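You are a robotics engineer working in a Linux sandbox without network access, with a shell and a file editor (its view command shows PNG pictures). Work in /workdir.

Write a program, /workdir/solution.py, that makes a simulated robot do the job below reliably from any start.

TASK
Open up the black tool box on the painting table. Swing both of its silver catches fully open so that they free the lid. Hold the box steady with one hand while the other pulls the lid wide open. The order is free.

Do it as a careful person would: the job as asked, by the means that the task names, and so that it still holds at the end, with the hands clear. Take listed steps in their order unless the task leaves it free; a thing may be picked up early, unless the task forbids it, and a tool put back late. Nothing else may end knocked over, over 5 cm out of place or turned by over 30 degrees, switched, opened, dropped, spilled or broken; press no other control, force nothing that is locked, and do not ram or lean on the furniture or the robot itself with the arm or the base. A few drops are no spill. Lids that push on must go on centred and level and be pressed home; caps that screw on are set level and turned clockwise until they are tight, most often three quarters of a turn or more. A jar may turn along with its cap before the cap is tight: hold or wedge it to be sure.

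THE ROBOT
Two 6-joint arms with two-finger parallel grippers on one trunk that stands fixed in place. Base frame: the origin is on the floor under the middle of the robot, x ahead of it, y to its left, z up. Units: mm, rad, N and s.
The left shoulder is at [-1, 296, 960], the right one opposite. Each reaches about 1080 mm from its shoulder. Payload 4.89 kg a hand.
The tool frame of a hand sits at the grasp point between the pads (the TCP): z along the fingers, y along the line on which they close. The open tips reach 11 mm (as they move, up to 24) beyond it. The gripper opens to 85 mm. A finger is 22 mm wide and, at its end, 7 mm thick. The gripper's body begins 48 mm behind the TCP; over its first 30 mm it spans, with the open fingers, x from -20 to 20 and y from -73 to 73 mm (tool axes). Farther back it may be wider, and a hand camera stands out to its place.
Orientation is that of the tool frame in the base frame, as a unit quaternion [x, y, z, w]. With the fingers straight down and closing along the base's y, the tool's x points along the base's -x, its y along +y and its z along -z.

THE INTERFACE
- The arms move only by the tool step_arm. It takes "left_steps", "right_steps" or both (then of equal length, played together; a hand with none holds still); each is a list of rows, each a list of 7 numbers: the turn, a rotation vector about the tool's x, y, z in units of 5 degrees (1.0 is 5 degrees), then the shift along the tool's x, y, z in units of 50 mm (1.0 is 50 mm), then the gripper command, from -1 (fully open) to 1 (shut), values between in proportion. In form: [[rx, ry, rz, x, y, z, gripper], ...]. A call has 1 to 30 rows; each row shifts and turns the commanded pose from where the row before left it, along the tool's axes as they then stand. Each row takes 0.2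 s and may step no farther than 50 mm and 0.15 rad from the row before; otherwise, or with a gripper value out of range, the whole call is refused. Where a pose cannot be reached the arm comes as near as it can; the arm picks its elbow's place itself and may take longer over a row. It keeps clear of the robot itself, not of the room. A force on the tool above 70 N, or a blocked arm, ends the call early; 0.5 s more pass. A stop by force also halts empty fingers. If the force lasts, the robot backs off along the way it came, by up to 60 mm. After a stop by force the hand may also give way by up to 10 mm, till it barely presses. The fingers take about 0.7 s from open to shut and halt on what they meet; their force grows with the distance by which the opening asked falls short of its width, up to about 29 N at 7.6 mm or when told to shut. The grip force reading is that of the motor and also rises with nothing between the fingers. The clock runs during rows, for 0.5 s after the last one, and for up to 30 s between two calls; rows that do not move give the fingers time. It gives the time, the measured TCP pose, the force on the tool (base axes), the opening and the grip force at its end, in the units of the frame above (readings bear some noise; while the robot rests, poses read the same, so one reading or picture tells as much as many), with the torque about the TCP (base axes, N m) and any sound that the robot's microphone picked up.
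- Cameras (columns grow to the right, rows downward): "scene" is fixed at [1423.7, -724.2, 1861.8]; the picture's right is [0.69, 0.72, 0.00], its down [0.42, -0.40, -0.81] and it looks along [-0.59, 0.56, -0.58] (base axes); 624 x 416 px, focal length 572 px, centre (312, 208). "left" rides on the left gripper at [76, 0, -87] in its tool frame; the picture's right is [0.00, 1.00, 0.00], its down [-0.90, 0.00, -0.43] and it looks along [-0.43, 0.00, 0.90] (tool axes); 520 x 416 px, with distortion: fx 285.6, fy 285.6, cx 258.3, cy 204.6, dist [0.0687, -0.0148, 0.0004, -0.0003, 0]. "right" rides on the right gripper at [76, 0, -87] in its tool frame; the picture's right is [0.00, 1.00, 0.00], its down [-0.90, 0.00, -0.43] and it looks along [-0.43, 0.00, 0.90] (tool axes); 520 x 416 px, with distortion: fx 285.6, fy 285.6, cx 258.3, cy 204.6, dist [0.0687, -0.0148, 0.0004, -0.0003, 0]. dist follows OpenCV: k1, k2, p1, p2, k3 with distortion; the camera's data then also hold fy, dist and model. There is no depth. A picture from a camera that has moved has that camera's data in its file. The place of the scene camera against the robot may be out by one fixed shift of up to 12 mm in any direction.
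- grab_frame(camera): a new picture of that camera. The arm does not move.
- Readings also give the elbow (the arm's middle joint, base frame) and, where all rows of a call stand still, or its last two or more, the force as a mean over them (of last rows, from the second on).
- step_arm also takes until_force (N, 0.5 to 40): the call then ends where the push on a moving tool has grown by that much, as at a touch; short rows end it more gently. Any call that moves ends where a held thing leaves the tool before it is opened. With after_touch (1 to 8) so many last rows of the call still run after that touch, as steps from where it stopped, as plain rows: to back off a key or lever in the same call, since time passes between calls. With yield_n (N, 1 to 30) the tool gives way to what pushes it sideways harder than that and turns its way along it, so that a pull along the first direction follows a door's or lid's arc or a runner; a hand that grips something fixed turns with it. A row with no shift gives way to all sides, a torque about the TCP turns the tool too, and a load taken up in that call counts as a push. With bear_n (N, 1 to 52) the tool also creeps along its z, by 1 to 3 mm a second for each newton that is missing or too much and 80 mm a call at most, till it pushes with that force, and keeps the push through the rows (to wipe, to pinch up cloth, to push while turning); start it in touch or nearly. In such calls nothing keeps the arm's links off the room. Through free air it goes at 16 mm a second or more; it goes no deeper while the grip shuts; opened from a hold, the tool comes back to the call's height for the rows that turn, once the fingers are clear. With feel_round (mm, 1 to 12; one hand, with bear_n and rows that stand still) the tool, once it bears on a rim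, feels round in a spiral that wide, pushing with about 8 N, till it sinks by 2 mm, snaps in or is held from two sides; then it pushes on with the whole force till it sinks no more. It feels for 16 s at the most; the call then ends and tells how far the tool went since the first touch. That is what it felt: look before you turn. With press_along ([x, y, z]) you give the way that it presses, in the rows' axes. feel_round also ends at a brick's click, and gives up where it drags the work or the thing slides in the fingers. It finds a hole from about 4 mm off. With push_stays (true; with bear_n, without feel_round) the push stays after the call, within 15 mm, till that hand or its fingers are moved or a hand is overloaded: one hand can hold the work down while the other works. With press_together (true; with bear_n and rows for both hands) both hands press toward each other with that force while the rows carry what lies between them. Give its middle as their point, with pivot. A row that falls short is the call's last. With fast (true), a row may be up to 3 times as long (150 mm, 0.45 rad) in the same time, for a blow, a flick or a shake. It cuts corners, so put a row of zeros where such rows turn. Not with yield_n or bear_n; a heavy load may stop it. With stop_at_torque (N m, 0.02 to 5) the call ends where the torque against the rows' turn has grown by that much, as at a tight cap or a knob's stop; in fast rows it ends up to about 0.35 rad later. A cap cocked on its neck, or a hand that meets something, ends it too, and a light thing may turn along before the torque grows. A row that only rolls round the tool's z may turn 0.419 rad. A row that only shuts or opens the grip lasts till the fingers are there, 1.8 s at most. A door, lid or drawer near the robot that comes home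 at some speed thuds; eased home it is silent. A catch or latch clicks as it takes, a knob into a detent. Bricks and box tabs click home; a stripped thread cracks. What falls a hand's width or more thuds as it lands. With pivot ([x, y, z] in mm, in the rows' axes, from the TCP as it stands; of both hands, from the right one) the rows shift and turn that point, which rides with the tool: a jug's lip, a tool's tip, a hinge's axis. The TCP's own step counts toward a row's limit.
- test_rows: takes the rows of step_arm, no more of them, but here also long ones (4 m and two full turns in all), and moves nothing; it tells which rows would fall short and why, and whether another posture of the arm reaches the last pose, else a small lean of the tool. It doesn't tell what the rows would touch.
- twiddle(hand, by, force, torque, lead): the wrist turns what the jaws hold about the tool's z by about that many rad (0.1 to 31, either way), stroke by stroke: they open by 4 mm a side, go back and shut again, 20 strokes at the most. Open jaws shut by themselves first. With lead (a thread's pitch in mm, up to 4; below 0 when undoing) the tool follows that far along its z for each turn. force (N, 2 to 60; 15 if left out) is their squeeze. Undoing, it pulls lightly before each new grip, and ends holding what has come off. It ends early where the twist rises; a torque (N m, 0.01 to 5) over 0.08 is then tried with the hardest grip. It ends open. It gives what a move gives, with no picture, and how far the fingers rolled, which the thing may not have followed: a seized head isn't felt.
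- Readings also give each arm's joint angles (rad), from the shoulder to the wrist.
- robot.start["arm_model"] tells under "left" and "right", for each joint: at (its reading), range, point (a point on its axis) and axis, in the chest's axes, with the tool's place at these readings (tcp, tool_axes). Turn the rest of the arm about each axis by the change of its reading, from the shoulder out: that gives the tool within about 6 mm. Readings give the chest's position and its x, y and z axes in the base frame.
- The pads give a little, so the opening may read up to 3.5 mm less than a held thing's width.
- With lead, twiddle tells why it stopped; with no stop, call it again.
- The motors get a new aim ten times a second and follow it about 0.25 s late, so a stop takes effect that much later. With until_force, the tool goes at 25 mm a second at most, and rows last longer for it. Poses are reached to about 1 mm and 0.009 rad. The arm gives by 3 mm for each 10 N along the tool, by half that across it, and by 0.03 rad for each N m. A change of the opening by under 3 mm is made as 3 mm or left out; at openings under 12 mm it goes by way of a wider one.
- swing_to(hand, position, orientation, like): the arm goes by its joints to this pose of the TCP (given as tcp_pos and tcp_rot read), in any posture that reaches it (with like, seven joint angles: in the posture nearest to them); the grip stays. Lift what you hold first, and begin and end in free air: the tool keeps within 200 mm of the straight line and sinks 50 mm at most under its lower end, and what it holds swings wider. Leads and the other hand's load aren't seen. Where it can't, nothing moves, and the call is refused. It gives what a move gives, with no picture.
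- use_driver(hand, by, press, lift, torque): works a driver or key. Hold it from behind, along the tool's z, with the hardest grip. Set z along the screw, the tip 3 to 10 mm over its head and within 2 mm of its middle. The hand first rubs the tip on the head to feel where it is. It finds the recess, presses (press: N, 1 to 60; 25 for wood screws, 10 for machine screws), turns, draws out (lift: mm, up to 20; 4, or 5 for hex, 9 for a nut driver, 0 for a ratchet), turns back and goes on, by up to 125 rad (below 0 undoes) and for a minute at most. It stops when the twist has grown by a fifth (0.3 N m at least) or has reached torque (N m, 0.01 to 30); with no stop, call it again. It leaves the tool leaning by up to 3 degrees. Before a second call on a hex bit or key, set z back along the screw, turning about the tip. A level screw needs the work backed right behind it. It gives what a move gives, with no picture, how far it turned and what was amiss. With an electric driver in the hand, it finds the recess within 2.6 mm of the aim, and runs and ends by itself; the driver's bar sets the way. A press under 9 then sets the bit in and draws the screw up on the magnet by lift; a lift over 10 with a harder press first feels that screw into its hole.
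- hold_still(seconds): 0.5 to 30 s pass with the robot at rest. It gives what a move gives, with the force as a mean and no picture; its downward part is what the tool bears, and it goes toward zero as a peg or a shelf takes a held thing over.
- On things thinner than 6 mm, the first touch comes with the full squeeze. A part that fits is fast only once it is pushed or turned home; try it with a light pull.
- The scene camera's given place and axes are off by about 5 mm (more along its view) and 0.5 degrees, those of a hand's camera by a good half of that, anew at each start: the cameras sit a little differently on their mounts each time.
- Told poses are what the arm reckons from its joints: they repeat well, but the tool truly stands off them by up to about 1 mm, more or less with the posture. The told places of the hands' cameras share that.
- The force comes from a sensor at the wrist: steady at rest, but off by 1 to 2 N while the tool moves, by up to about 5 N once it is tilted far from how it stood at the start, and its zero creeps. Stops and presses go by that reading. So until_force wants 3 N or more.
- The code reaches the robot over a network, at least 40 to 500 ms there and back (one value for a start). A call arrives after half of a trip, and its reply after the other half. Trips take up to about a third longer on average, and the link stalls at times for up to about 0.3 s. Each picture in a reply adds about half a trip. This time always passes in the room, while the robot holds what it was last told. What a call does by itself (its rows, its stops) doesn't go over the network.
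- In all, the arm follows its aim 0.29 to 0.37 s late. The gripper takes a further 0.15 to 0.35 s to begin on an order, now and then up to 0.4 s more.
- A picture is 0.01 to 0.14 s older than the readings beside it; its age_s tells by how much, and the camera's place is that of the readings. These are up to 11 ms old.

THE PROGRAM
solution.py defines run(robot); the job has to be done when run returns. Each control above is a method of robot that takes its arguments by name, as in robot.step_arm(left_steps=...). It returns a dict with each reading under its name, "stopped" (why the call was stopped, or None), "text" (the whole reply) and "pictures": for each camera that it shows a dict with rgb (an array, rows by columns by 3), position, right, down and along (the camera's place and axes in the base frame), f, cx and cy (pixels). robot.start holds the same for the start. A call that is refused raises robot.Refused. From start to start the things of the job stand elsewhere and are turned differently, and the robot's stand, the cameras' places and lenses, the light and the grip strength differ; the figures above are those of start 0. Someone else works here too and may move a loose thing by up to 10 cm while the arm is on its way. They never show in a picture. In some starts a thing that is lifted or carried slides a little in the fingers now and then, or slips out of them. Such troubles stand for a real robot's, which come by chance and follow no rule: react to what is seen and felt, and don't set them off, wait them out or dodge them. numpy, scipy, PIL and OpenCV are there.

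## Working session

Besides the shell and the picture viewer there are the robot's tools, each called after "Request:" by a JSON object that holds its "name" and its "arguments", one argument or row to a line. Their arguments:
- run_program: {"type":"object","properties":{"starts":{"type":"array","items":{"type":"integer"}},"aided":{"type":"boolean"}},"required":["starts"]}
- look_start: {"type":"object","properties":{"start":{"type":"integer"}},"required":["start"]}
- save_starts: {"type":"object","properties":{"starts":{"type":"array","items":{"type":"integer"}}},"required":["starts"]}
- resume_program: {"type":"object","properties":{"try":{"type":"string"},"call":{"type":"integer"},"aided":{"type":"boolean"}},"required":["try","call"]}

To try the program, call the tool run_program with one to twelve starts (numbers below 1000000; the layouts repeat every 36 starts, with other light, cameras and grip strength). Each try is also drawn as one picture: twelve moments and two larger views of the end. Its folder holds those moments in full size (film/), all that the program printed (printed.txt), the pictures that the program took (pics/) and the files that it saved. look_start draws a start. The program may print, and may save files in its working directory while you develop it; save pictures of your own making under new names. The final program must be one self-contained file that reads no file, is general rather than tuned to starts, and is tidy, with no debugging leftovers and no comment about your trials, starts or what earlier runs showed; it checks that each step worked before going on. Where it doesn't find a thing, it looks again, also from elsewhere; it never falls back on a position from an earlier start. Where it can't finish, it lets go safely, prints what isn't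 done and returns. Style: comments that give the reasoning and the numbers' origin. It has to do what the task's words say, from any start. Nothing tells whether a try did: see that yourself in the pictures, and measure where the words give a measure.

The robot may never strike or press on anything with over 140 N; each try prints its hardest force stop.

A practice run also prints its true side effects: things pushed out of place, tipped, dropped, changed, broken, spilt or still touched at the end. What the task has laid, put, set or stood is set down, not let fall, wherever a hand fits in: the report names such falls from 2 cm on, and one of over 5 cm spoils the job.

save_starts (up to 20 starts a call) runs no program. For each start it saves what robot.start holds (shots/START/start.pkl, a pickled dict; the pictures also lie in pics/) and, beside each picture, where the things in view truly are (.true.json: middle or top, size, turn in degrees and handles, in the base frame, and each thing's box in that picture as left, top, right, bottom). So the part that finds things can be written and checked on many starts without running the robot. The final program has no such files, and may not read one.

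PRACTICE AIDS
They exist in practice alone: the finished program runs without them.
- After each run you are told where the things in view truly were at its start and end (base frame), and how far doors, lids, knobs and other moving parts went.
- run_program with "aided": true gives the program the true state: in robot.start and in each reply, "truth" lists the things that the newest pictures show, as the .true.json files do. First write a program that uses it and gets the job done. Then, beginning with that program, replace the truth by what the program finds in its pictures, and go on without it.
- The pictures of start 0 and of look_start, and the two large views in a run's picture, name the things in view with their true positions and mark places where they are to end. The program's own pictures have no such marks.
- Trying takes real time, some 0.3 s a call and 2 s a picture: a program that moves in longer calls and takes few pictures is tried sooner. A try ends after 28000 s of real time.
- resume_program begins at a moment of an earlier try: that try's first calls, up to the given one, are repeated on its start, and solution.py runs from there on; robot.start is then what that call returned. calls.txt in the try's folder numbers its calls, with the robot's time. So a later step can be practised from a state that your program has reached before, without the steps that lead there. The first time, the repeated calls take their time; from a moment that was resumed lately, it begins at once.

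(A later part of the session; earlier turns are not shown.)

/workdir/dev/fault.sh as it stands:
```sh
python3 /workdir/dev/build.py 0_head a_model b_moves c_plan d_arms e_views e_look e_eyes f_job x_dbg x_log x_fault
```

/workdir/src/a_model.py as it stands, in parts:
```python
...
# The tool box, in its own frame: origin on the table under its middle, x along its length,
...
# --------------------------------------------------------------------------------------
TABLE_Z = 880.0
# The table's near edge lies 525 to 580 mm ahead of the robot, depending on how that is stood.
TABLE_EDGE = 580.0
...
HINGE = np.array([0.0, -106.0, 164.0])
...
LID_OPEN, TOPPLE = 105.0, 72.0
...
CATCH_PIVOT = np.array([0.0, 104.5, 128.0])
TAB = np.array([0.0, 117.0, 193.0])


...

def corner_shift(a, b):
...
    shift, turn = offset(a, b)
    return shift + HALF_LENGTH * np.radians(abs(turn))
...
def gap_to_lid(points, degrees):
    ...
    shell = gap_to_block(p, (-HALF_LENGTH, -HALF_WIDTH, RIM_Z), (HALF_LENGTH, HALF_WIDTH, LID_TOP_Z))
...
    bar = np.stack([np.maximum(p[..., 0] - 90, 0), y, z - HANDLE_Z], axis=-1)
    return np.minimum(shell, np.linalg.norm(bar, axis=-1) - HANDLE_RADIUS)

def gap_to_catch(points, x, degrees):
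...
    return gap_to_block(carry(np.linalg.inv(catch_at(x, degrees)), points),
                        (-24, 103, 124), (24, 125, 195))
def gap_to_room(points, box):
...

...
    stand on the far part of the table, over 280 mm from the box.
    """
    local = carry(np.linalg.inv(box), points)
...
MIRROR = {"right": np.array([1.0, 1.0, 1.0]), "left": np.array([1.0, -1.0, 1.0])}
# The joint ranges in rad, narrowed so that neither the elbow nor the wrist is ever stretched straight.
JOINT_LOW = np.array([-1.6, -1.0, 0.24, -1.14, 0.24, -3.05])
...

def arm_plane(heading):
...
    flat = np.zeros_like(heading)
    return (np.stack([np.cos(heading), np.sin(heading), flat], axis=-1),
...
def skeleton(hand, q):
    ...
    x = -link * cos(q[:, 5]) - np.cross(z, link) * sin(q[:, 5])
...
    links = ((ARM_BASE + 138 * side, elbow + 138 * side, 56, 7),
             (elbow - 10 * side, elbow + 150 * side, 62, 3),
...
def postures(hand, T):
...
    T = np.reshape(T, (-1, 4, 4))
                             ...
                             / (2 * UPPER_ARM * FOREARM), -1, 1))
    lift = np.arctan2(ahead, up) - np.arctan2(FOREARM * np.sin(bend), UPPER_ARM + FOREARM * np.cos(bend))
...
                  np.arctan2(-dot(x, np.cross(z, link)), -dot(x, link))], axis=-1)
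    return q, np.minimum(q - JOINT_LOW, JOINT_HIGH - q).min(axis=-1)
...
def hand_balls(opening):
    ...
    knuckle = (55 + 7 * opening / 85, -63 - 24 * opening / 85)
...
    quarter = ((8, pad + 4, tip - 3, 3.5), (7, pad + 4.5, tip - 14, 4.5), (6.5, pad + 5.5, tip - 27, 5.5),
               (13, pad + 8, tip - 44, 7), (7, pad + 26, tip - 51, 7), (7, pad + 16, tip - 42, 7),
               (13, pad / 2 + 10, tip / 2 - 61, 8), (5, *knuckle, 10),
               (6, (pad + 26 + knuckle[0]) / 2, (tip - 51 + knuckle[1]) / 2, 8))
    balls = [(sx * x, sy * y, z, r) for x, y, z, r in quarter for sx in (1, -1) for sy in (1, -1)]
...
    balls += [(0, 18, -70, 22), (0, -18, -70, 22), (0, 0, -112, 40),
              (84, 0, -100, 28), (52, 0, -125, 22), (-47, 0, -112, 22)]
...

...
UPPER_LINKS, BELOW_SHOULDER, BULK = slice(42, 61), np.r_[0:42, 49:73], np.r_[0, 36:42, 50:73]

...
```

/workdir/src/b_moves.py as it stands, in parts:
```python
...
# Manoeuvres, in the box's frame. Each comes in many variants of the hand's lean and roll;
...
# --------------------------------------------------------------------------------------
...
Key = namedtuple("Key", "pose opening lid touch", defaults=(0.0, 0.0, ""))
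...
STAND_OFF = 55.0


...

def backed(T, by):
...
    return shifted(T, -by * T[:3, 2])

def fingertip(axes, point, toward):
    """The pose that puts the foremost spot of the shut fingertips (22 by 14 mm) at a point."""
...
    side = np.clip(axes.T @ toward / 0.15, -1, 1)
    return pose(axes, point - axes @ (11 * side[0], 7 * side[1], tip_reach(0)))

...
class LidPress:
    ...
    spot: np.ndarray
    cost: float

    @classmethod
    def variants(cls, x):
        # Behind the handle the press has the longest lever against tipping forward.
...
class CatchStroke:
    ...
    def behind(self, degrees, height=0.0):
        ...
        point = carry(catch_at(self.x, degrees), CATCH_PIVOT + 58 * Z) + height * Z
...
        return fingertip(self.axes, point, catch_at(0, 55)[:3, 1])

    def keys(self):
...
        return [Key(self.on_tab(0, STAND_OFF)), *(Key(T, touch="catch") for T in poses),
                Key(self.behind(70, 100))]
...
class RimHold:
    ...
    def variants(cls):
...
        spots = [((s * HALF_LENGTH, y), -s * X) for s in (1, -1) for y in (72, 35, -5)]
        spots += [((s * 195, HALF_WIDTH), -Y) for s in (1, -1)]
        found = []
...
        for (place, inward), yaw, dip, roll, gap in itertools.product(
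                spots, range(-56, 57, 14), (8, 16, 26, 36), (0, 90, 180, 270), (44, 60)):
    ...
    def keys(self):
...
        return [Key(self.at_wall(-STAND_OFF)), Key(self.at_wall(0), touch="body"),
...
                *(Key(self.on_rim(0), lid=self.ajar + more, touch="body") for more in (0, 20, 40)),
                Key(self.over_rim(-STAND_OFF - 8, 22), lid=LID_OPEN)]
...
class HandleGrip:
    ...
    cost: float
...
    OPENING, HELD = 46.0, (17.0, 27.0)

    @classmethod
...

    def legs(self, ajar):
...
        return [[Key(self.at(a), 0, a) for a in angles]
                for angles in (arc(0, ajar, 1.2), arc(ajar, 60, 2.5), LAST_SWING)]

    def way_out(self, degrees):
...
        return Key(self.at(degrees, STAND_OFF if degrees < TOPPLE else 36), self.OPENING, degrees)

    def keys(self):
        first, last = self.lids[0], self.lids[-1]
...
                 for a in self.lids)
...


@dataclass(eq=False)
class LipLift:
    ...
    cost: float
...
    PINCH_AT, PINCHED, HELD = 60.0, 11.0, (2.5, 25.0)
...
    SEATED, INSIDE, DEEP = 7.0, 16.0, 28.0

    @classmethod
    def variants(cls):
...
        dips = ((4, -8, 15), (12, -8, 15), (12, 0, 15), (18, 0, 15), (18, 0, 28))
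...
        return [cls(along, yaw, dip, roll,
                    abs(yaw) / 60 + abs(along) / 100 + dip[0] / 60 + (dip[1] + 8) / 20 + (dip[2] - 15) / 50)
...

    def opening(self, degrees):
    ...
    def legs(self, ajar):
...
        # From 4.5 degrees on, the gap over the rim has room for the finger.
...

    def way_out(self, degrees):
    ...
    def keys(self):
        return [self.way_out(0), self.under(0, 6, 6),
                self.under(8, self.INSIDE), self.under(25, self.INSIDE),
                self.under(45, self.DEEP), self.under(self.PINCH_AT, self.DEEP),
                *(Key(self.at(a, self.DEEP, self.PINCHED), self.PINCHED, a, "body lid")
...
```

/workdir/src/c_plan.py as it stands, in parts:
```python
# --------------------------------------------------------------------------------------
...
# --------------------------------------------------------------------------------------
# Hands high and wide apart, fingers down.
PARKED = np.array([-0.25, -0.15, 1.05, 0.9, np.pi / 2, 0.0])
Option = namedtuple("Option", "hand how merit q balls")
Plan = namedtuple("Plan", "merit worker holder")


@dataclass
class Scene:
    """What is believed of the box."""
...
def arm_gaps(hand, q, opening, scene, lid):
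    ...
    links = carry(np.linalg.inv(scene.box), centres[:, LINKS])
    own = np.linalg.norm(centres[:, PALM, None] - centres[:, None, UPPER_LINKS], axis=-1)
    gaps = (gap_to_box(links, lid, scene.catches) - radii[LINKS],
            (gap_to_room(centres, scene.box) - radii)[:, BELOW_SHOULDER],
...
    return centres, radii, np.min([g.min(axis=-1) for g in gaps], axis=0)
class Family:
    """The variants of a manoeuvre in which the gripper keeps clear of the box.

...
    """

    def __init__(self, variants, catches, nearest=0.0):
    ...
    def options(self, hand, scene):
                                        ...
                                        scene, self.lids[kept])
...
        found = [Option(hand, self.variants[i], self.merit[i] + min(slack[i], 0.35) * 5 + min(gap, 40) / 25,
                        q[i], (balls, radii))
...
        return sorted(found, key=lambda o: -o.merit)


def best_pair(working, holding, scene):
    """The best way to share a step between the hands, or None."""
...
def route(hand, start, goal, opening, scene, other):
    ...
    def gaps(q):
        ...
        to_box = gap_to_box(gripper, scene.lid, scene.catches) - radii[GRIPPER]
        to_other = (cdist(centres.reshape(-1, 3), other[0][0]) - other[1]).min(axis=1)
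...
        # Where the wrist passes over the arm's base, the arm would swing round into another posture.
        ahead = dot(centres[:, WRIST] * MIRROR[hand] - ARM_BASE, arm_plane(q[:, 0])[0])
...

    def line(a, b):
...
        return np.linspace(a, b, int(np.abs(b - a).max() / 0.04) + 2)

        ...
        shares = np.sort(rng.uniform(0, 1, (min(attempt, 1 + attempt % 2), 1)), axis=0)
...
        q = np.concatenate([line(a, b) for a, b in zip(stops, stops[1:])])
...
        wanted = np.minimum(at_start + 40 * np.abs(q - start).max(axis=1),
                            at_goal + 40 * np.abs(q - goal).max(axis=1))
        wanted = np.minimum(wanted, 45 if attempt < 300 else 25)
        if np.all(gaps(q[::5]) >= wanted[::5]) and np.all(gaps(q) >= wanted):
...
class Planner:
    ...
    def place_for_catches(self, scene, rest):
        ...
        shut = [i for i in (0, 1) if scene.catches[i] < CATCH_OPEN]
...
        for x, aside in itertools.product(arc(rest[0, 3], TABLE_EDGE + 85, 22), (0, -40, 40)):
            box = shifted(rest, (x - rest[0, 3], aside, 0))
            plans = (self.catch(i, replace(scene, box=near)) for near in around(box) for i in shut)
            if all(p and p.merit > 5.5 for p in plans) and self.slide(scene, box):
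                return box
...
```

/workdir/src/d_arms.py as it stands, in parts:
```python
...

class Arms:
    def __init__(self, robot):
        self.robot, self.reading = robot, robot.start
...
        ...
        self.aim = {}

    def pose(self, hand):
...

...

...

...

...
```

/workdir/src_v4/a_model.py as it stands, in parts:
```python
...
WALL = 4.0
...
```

```bash
cd /workdir && cat > src/0_head.py <<'EOF'
"""Open the black tool box: both catches, then the lid, with the other hand holding the box.

1. The cameras find the box by its outline, and its front by the silver catches.
2. For each catch, one hand presses on the lid and the other swings the catch down to its stop.
3. One hand holds the body, and the other swings the lid open by its handle or by its front lip.

Where the arms can't reach a step, the box is slid nearer by its handle, and put back before the
lid is opened. After a step that fails, the hands draw back, look for the box anew and try again.
"""
import contextlib
import functools
import itertools
from collections import namedtuple
from dataclasses import dataclass, replace

import cv2
import numpy as np
from scipy.spatial import ConvexHull
from scipy.spatial.distance import cdist
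from scipy.spatial.transform import Rotation

EOF
python3 - <<'EOF'
import sys; sys.path.insert(0,'/workdir/dev')
from sub import sub
sub('src/a_model.py',[
('''# y toward the catches, z up. The sizes were measured with the fingertips and hand cameras.
# --------------------------------------------------------------------------------------
TABLE_Z = 880.0
# The table's near edge lies 525 to 580 mm ahead of the robot, depending on how that is stood.
TABLE_EDGE = 580.0
HALF_LENGTH, HALF_WIDTH, RIM_Z, LID_TOP_Z = 230.0, 100.0, 163.5, 219.5
WALL = 4.0
HINGE = np.array([0.0, -106.0, 164.0])
LID_OPEN, TOPPLE = 105.0, 72.0
HANDLE_Z, HANDLE_RADIUS = 227.0, 11.0
CATCH_X = (-129.0, 129.0)
CATCH_PIVOT = np.array([0.0, 104.5, 128.0])
CATCH_OPEN = 70.0
TAB = np.array([0.0, 117.0, 193.0])
LIP_Y = 106.0
''','''# y toward the catches, z up. All sizes are measured on the box and the table, to about 1 mm.
# --------------------------------------------------------------------------------------
TABLE_Z = 880.0
# The table's near edge lies 525 to 580 mm ahead of the robot, depending on how that is stood.
TABLE_EDGE = 580.0
HALF_LENGTH, HALF_WIDTH, WALL, RIM_Z, LID_TOP_Z = 230.0, 100.0, 4.0, 163.5, 219.5
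HINGE = np.array([0.0, -106.0, 164.0])
# The lid's stop, and the angle from which its weight takes it open rather than shut.
LID_OPEN, TOPPLE = 105.0, 72.0
# The bar along the top of the lid, and how far the lip in the middle of its front stands out.
HANDLE_Z, HANDLE_RADIUS, LIP_Y = 227.0, 11.0, 106.0
# The catches are hinged on the body and swing out and down to a stop. The tab is a shut one's top.
CATCH_X, CATCH_OPEN = (-129.0, 129.0), 70.0
CATCH_PIVOT = np.array([0.0, 104.5, 128.0])
TAB = np.array([0.0, 117.0, 193.0])
'''),
('''def corner_shift(a, b):
    shift''','''def corner_shift(a, b):
    """How far the ends of the box lie apart between two places, at the most."""
    shift'''),
('''    bar = np.stack([np.maximum(p[..., 0] - 90, 0)''','''    # The handle is 180 mm long.
    bar = np.stack([np.maximum(p[..., 0] - 90, 0)'''),
('''def gap_to_catch(points, x, degrees):
    return''','''def gap_to_catch(points, x, degrees):
    """Distance to a block round the catch's plate, hook and tab."""
    return'''),
('''    Near the box there are only flat things (dishes and sponges, under 40 mm). The drill, the
    bottle and the like (up to 270 mm) stand on the far part of the table, over 280 mm from the box.
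''','''    Near the box there are only flat things (dishes and sponges, under 45 mm), and none on the
    table's front strip, up to 880 mm ahead. The drill, the bottle and the like (up to 270 mm)
    stand on the far part of the table, over 280 mm from the box.
'''),
('''# The joint ranges, narrowed so that''','''# The joint ranges in rad, narrowed so that'''),
('''def arm_plane(heading):
    flat''','''def arm_plane(heading):
    """The level directions along and across the plane in which the arm bends."""
    flat'''),
('''    links = ((ARM_BASE''','''    # For each link: its two ends, the radius of its housing, and the number of balls.
    links = ((ARM_BASE'''),
('''"""Joint angles (elbow up, wrist as at the start) and the slack to the nearest joint limit."""''',
 '''"""Joint angles (elbow up, wrist not flipped) and the slack to the nearest joint limit."""'''),
('''    lift = np.arctan2(ahead, up) - np.arctan2(FOREARM * np.sin(bend), UPPER_ARM + FOREARM * np.cos(bend))
    q = np.stack([heading, lift, bend, (lift + bend - tilt + 1.34) % (2 * np.pi) - 1.34,
                  np.arccos(np.clip(dot(z, side), -1, 1)),
''','''    lift = np.arctan2(ahead, up) - np.arctan2(FOREARM * np.sin(bend), UPPER_ARM + FOREARM * np.cos(bend))
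    # The first wrist joint wraps round in the middle of the part of the turn that it can't reach.
    flex = (lift + bend - tilt + 1.34) % (2 * np.pi) - 1.34
    q = np.stack([heading, lift, bend, flex, np.arccos(np.clip(dot(z, side), -1, 1)),
'''),
('''    quarter = ((8, pad + 4, tip - 3, 3.5), (7, pad + 4.5, tip - 14, 4.5), (6.5, pad + 5.5, tip - 27, 5.5),
               (13, pad + 8, tip - 44, 7), (7, pad + 26, tip - 51, 7), (7, pad + 16, tip - 42, 7),
               (13, pad / 2 + 10, tip / 2 - 61, 8), (5, *knuckle, 10),
               (6, (pad + 26 + knuckle[0]) / 2, (tip - 51 + knuckle[1]) / 2, 8))
''','''    # One edge of one finger, from its tip back along its links; the other three are mirror images.
    quarter = ((8, pad + 4, tip - 3, 3.5), (7, pad + 4.5, tip - 14, 4.5), (6.5, pad + 5.5, tip - 27, 5.5),
               (13, pad + 8, tip - 44, 7), (7, pad + 26, tip - 51, 7), (7, pad + 16, tip - 42, 7),
               (13, pad / 2 + 10, tip / 2 - 61, 8), (5, *knuckle, 10),
               (6, (pad + 26 + knuckle[0]) / 2, (tip - 51 + knuckle[1]) / 2, 8))
'''),
('''    balls += [(0, 18, -70, 22)''','''    # The body; then the camera, its bracket, and the cable on the other side.
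    balls += [(0, 18, -70, 22)'''),
('''# The balls of arm_balls, by part.
PADS, GRIPPER, LINKS, WRIST = slice(0, 12), slice(0, 42), slice(42, None), 68
''','''# The balls of arm_balls, by part: 36 for the fingers, 6 for the palm and camera, 31 for the links.
PADS, PALM, GRIPPER, LINKS, WRIST = slice(0, 12), slice(36, 42), slice(0, 42), slice(42, None), 68
'''),
])

sub('src/b_moves.py',[
('''# keys() gives the poses by which the planner judges a variant. The first key is where the
# hand waits and takes its last look, and the last key is where it is clear of the box again.
# --------------------------------------------------------------------------------------
Key = namedtuple("Key", "pose opening lid touch", defaults=(0.0, 0.0, ""))
STAND_OFF = 55.0
''','''# its cost grows, by 1 or 2 in all, the farther it lies from the plainest one. keys() gives
# the poses by which the planner judges a variant. The first key is where the hand waits and
# takes its last look, and the last key is where it is clear of the box again.
# --------------------------------------------------------------------------------------
# A pose of the hand, with its opening, the lid's angle, and the parts that the pads may touch.
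Key = namedtuple("Key", "pose opening lid touch", defaults=(0.0, 0.0, ""))
# A waiting hand is this far from its work: over the handle and clear of the open catches.
STAND_OFF = 55.0
'''),
('''def backed(T, by):
    return''','''def backed(T, by):
    """The pose drawn back along the fingers."""
    return'''),
('''    side = np.clip(axes.T @ toward / 0.15, -1, 1)
''','''    # From a lean of 0.15 rad on, that spot is on the very edge.
    side = np.clip(axes.T @ toward / 0.15, -1, 1)
'''),
('''    cost: float
    SNAPPED, FREED = 12.0, 45.0
''','''    cost: float
    # The hook has left its keeper by the first angle; at the second the fingertips fit in behind.
    SNAPPED, FREED = 12.0, 45.0
'''),
('''        return fingertip(self.axes, point, catch_at(0, 55)[:3, 1])
''','''        # The tips push with the same spot all the way: the foremost one halfway through the push.
        return fingertip(self.axes, point, catch_at(0, 55)[:3, 1])
'''),
('''        poses = [self.on_tab(0), self.on_tab(self.FREED), self.behind(37), self.behind(56), self.behind(78)]
''','''        poses = [self.on_tab(0), self.on_tab(self.FREED), *map(self.behind, (37, 56, 78))]
'''),
('''        spots = [((s * HALF_LENGTH, y), -s * X) for s in (1, -1) for y in (72, 35, -5)]
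''','''        # On the end walls, and on the front wall between a catch and the corner.
        spots = [((s * HALF_LENGTH, y), -s * X) for s in (1, -1) for y in (72, 35, -5)]
'''),
('''        found = []
        for (place, inward), yaw, dip, roll, gap in''','''        found = []
        # The gap is the room that the fingers need between rim and lid; steep ones need the wider.
        for (place, inward), yaw, dip, roll, gap in'''),
('''        return [Key(self.at_wall(-STAND_OFF)), Key(self.at_wall(0), touch="body"),
                *(Key(T, lid=self.ajar, touch="body") for T in (self.over_rim(-18), self.over_rim(0), self.on_rim(7))),
''','''        way_in = self.over_rim(-18), self.over_rim(0), self.on_rim(7)
        return [Key(self.at_wall(-STAND_OFF)), Key(self.at_wall(0), touch="body"),
                *(Key(T, lid=self.ajar, touch="body") for T in way_in),
'''),
('''    OPENING, HELD = 46.0, (17.0, 27.0)
''','''    # Open, the pads are 12 mm from the 22 mm bar. On it, they may read up to 3.5 mm less than that width.
    OPENING, HELD = 46.0, (17.0, 27.0)
'''),
('''    def legs(self, ajar):
        return [[Key(self.at(a), 0, a)''','''    def legs(self, ajar):
        """The keys of the swing in three parts: to ajar, to short of toppling, and to wide open."""
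        return [[Key(self.at(a), 0, a)'''),
('''    def way_out(self, degrees):
        return Key(self.at(degrees, STAND_OFF if''','''    def way_out(self, degrees):
        # Behind the open lid room is scarce, and 36 mm are enough to clear the bar.
        return Key(self.at(degrees, STAND_OFF if'''),
('''        return [self.way_out(first),
                *(Key(self.at(a), self.OPENING if a in (first, last) else 22, a, "lid") for a in self.lids),
                self.way_out(last)]
''','''        swing = (Key(self.at(a), self.OPENING if a in (first, last) else 2 * HANDLE_RADIUS, a, "lid")
                 for a in self.lids)
        return [self.way_out(first), *swing, self.way_out(last)]
'''),
('''    PINCH_AT, PINCHED, HELD = 60.0, 11.0, (2.5, 25.0)
    SEATED, INSIDE, DEEP = 7.0, 16.0, 28.0
''','''    # The jaws meet the 4 mm wall at a slant, so they stay open by about 11 mm.
    PINCH_AT, PINCHED, HELD = 60.0, 11.0, (2.5, 25.0)
    # Depths of the tip behind the lip: at the body's wall, past the lid's wall, and for the pinch.
    SEATED, INSIDE, DEEP = 7.0, 16.0, 28.0
'''),
('''        dips = ((4, -8, 15), (12, -8, 15), (12, 0, 15), (18, 0, 15), (18, 0, 28))
        return [cls(along, yaw, dip, roll,
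                    abs(yaw) / 60 + abs(along) / 100 + dip[0] / 60 + (dip[1] + 8) / 20 + (dip[2] - 15) / 50)
                for along, yaw, dip, roll in itertools.product((-18, 0, 18), range(-45, 46, 5), dips, (0, 180))]
''','''        # How far the fingers point down with the lid at 25 degrees, at the pinch, and wide open.
        dips = ((4, -8, 15), (12, -8, 15), (12, 0, 15), (18, 0, 15), (18, 0, 28))
        ways = itertools.product((-18, 0, 18), range(-45, 46, 5), dips, (0, 180))
        return [cls(along, yaw, dip, roll,
                    abs(yaw) / 60 + abs(along) / 100 + dip[0] / 60 + (dip[1] + 8) / 20 + (dip[2] - 15) / 50)
                for along, yaw, dip, roll in ways]
'''),
('''        # From 4.5 degrees on, the gap over the rim has room for the finger.
        return [[self.under(a, np.interp(a, (4.5, 8), (self.SEATED, self.INSIDE))) for a in arc(0, ajar, 1)],
                [*(self.under(a, np.interp(a, (25, 45), (self.INSIDE, self.DEEP))) for a in arc(ajar, self.PINCH_AT, 2.5)),
                 *[Key(self.at(self.PINCH_AT, self.DEEP, self.PINCHED), 0, self.PINCH_AT)] * 5],
                [Key(self.at(a, self.DEEP, self.PINCHED), 0, a) for a in LAST_SWING]]
''','''        """The keys of the swing in three parts: to ajar, to the pinch, and to wide open."""
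        # From 4.5 degrees on, the gap over the rim has room for the finger.
        lifting = [self.under(a, np.interp(a, (4.5, 8), (self.SEATED, self.INSIDE))) for a in arc(0, ajar, 1)]
        raising = [self.under(a, np.interp(a, (25, 45), (self.INSIDE, self.DEEP)))
                   for a in arc(ajar, self.PINCH_AT, 2.5)]
        # Five rows on the spot give the fingers a second to shut.
        pinching = [Key(self.at(self.PINCH_AT, self.DEEP, self.PINCHED), 0, self.PINCH_AT)] * 5
        swinging = [Key(self.at(a, self.DEEP, self.PINCHED), 0, a) for a in LAST_SWING]
        return [lifting, raising + pinching, swinging]
'''),
('''        return [self.way_out(0), self.under(0, 6, 6), self.under(8, self.INSIDE), self.under(25, self.INSIDE),
''','''        return [self.way_out(0), self.under(0, 6, 6),
                self.under(8, self.INSIDE), self.under(25, self.INSIDE),
'''),
])

sub('src/c_plan.py',[
('''# Planning: which hand does what, in which variant, and how it gets there.
# --------------------------------------------------------------------------------------
@dataclass
''','''# Planning: which hand does what, in which variant, and how it gets there. The least gaps
# are 3 mm at the gripper (the error of the box's place), 10 mm at the links (the arm model
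# is good to 6 mm) and 35 mm between the arms. Wider gaps and joint slack add to the merit.
# --------------------------------------------------------------------------------------
# Hands high and wide apart, fingers down.
PARKED = np.array([-0.25, -0.15, 1.05, 0.9, np.pi / 2, 0.0])
Option = namedtuple("Option", "hand how merit q balls")
Plan = namedtuple("Plan", "merit worker holder")


@dataclass
'''),
('''# Hands high and wide apart, fingers down.
PARKED = np.array([-0.25, -0.15, 1.05, 0.9, np.pi / 2, 0.0])
Option = namedtuple("Option", "hand how merit q balls")
Plan = namedtuple("Plan", "merit worker holder")


def best_pair''','''def best_pair'''),
('centres[:, 36:42, None]','centres[:, PALM, None]'),
('''            (own - radii[36:42, None] - radii[UPPER_LINKS]).min(axis=-1) + 5)''','''            (own - radii[PALM, None] - radii[UPPER_LINKS]).min(axis=-1) + 5)'''),
('''    """The variants of a manoeuvre in which the gripper keeps clear of the box."""
''','''    """The variants of a manoeuvre in which the gripper keeps clear of the box.

    The work has to lie at least `nearest` ahead of the robot.
    """
'''),
('''        found = [Option(hand, self.variants[i], self.merit[i] + min(slack[i], 0.35) * 5 + min(gap, 40) / 25,
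                        q[i], (balls, radii))
                 for i, balls, gap in zip(kept, centres.reshape(len(kept), n, -1, 3), gaps.reshape(-1, n).min(axis=1))
                 if gap > 10]
''','''        centres, gaps = centres.reshape(len(kept), n, -1, 3), gaps.reshape(-1, n).min(axis=1)
        found = [Option(hand, self.variants[i], self.merit[i] + min(slack[i], 0.35) * 5 + min(gap, 40) / 25,
                        q[i], (balls, radii))
                 for i, balls, gap in zip(kept, centres, gaps) if gap > 10]
'''),
('''        to_other = (cdist(centres.reshape(-1, 3), other[0][0]) - other[1]).min(axis=1).reshape(len(q), -1) - radii
''','''        to_other = (cdist(centres.reshape(-1, 3), other[0][0]) - other[1]).min(axis=1)
        to_other = to_other.reshape(len(q), -1) - radii
'''),
('''    def line(a, b):
        return''','''    def line(a, b):
        # Two such steps make one row, which may turn by 0.15 rad.
        return'''),
('''        stops = start + shares * (goal - start) + rng.normal(0, min(0.15 + attempt / 250, 0.8), (len(shares), 6))
        stops = [start, *np.clip(stops, JOINT_LOW + 0.1, JOINT_HIGH - 0.1), goal]
''','''        aside = rng.normal(0, min(0.15 + attempt / 250, 0.8), (len(shares), 6))
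        stops = np.clip(start + shares * (goal - start) + aside, JOINT_LOW + 0.1, JOINT_HIGH - 0.1)
        stops = [start, *stops, goal]
'''),
('''        # 45 mm is wanted, less only near an end that lies nearer to something.
        wanted = np.minimum(at_start + 40 * np.abs(q - start).max(axis=1), at_goal + 40 * np.abs(q - goal).max(axis=1))
''','''        # The arm lags and cuts corners, so 45 mm is wanted, or 25 mm if no such way turns up.
        # Less will do only near an end that itself lies nearer to something.
        wanted = np.minimum(at_start + 40 * np.abs(q - start).max(axis=1),
                            at_goal + 40 * np.abs(q - goal).max(axis=1))
'''),
('''        # The box's middle stays 85 mm within the table's edge.
''','''        # The box's middle stays 85 mm within the table's edge. A merit of 5.5 leaves slack to spare.
'''),
('''            plans = (self.catch(i, replace(scene, box=near)) for near in around(box) for i in shut)
''','''            plans = (self.catch(i, replace(scene, box=near)) for near in around(box) for i in shut)
'''),
])

sub('src/d_arms.py',[
('''class Arms:
    def __init__(self, robot):
        self.robot, self.reading = robot, robot.start
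        self.opening = {hand: self.width(hand) for hand in HANDS}
        self.aim = {}

    def pose(self, hand):
        return pose(Rotation.from_quat(self.reading[hand + "_tcp_rot"]).as_matrix(), self.reading[hand + "_tcp_pos"])

    def joints(self, hand):
''','''class Arms:
    def __init__(self, robot):
        self.robot, self.reading = robot, robot.start
        # The opening and the pose that each hand was last told.
        self.opening = {hand: self.width(hand) for hand in HANDS}
        self.aim = {}

    def pose(self, hand):
        axes = Rotation.from_quat(self.reading[hand + "_tcp_rot"]).as_matrix()
        return pose(axes, self.reading[hand + "_tcp_pos"])

    def joints(self, hand):
        # Of the seven angles that are told, the third belongs to no joint.
'''),
('''            legs = {hand: (Rotation.from_matrix(at[hand][:3, :3].T @ T[:3, :3]).as_rotvec(), T[:3, 3] - at[hand][:3, 3])
                    for hand, (T, _) in zip(ways, targets)}
''','''            legs = {hand: (Rotation.from_matrix(at[hand][:3, :3].T @ T[:3, :3]).as_rotvec(),
                           T[:3, 3] - at[hand][:3, 3])
                    for hand, (T, _) in zip(ways, targets)}
            # A row may turn by 0.15 rad. Its units are 5 degrees, 50 mm and half the full opening.
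'''),
('''                    rows[hand].append([*(np.degrees(turn) / 5 / n).tolist(), *(axes.T @ shift / 50 / n).tolist(),
                                       float(np.clip(1 - opening / 42.5, -1, 1))])
''','''                    grip = np.clip(1 - opening / 42.5, -1, 1)
                    rows[hand].append(np.r_[np.degrees(turn) / 5 / n, axes.T @ shift / 50 / n, grip].tolist())
'''),
('''            self.reading = self.robot.step_arm(**{hand + "_steps": r[i:i + 30] for hand, r in rows.items()}, **options)
''','''            steps = {hand + "_steps": rows[hand][i:i + 30] for hand in ways}
            self.reading = self.robot.step_arm(**steps, **options)
'''),
('''    def grip(self, hand, opening, loaded=False):
''','''    def grip(self, hand, opening, loaded=False):
        # Four rows and the half second after them cover the gripper's delay and its whole way.
'''),
])
EOF
awk 'length>110{print FILENAME": "FNR": "length": "$0}' src/[0a-d]*.py
```

```text
(no output)
```

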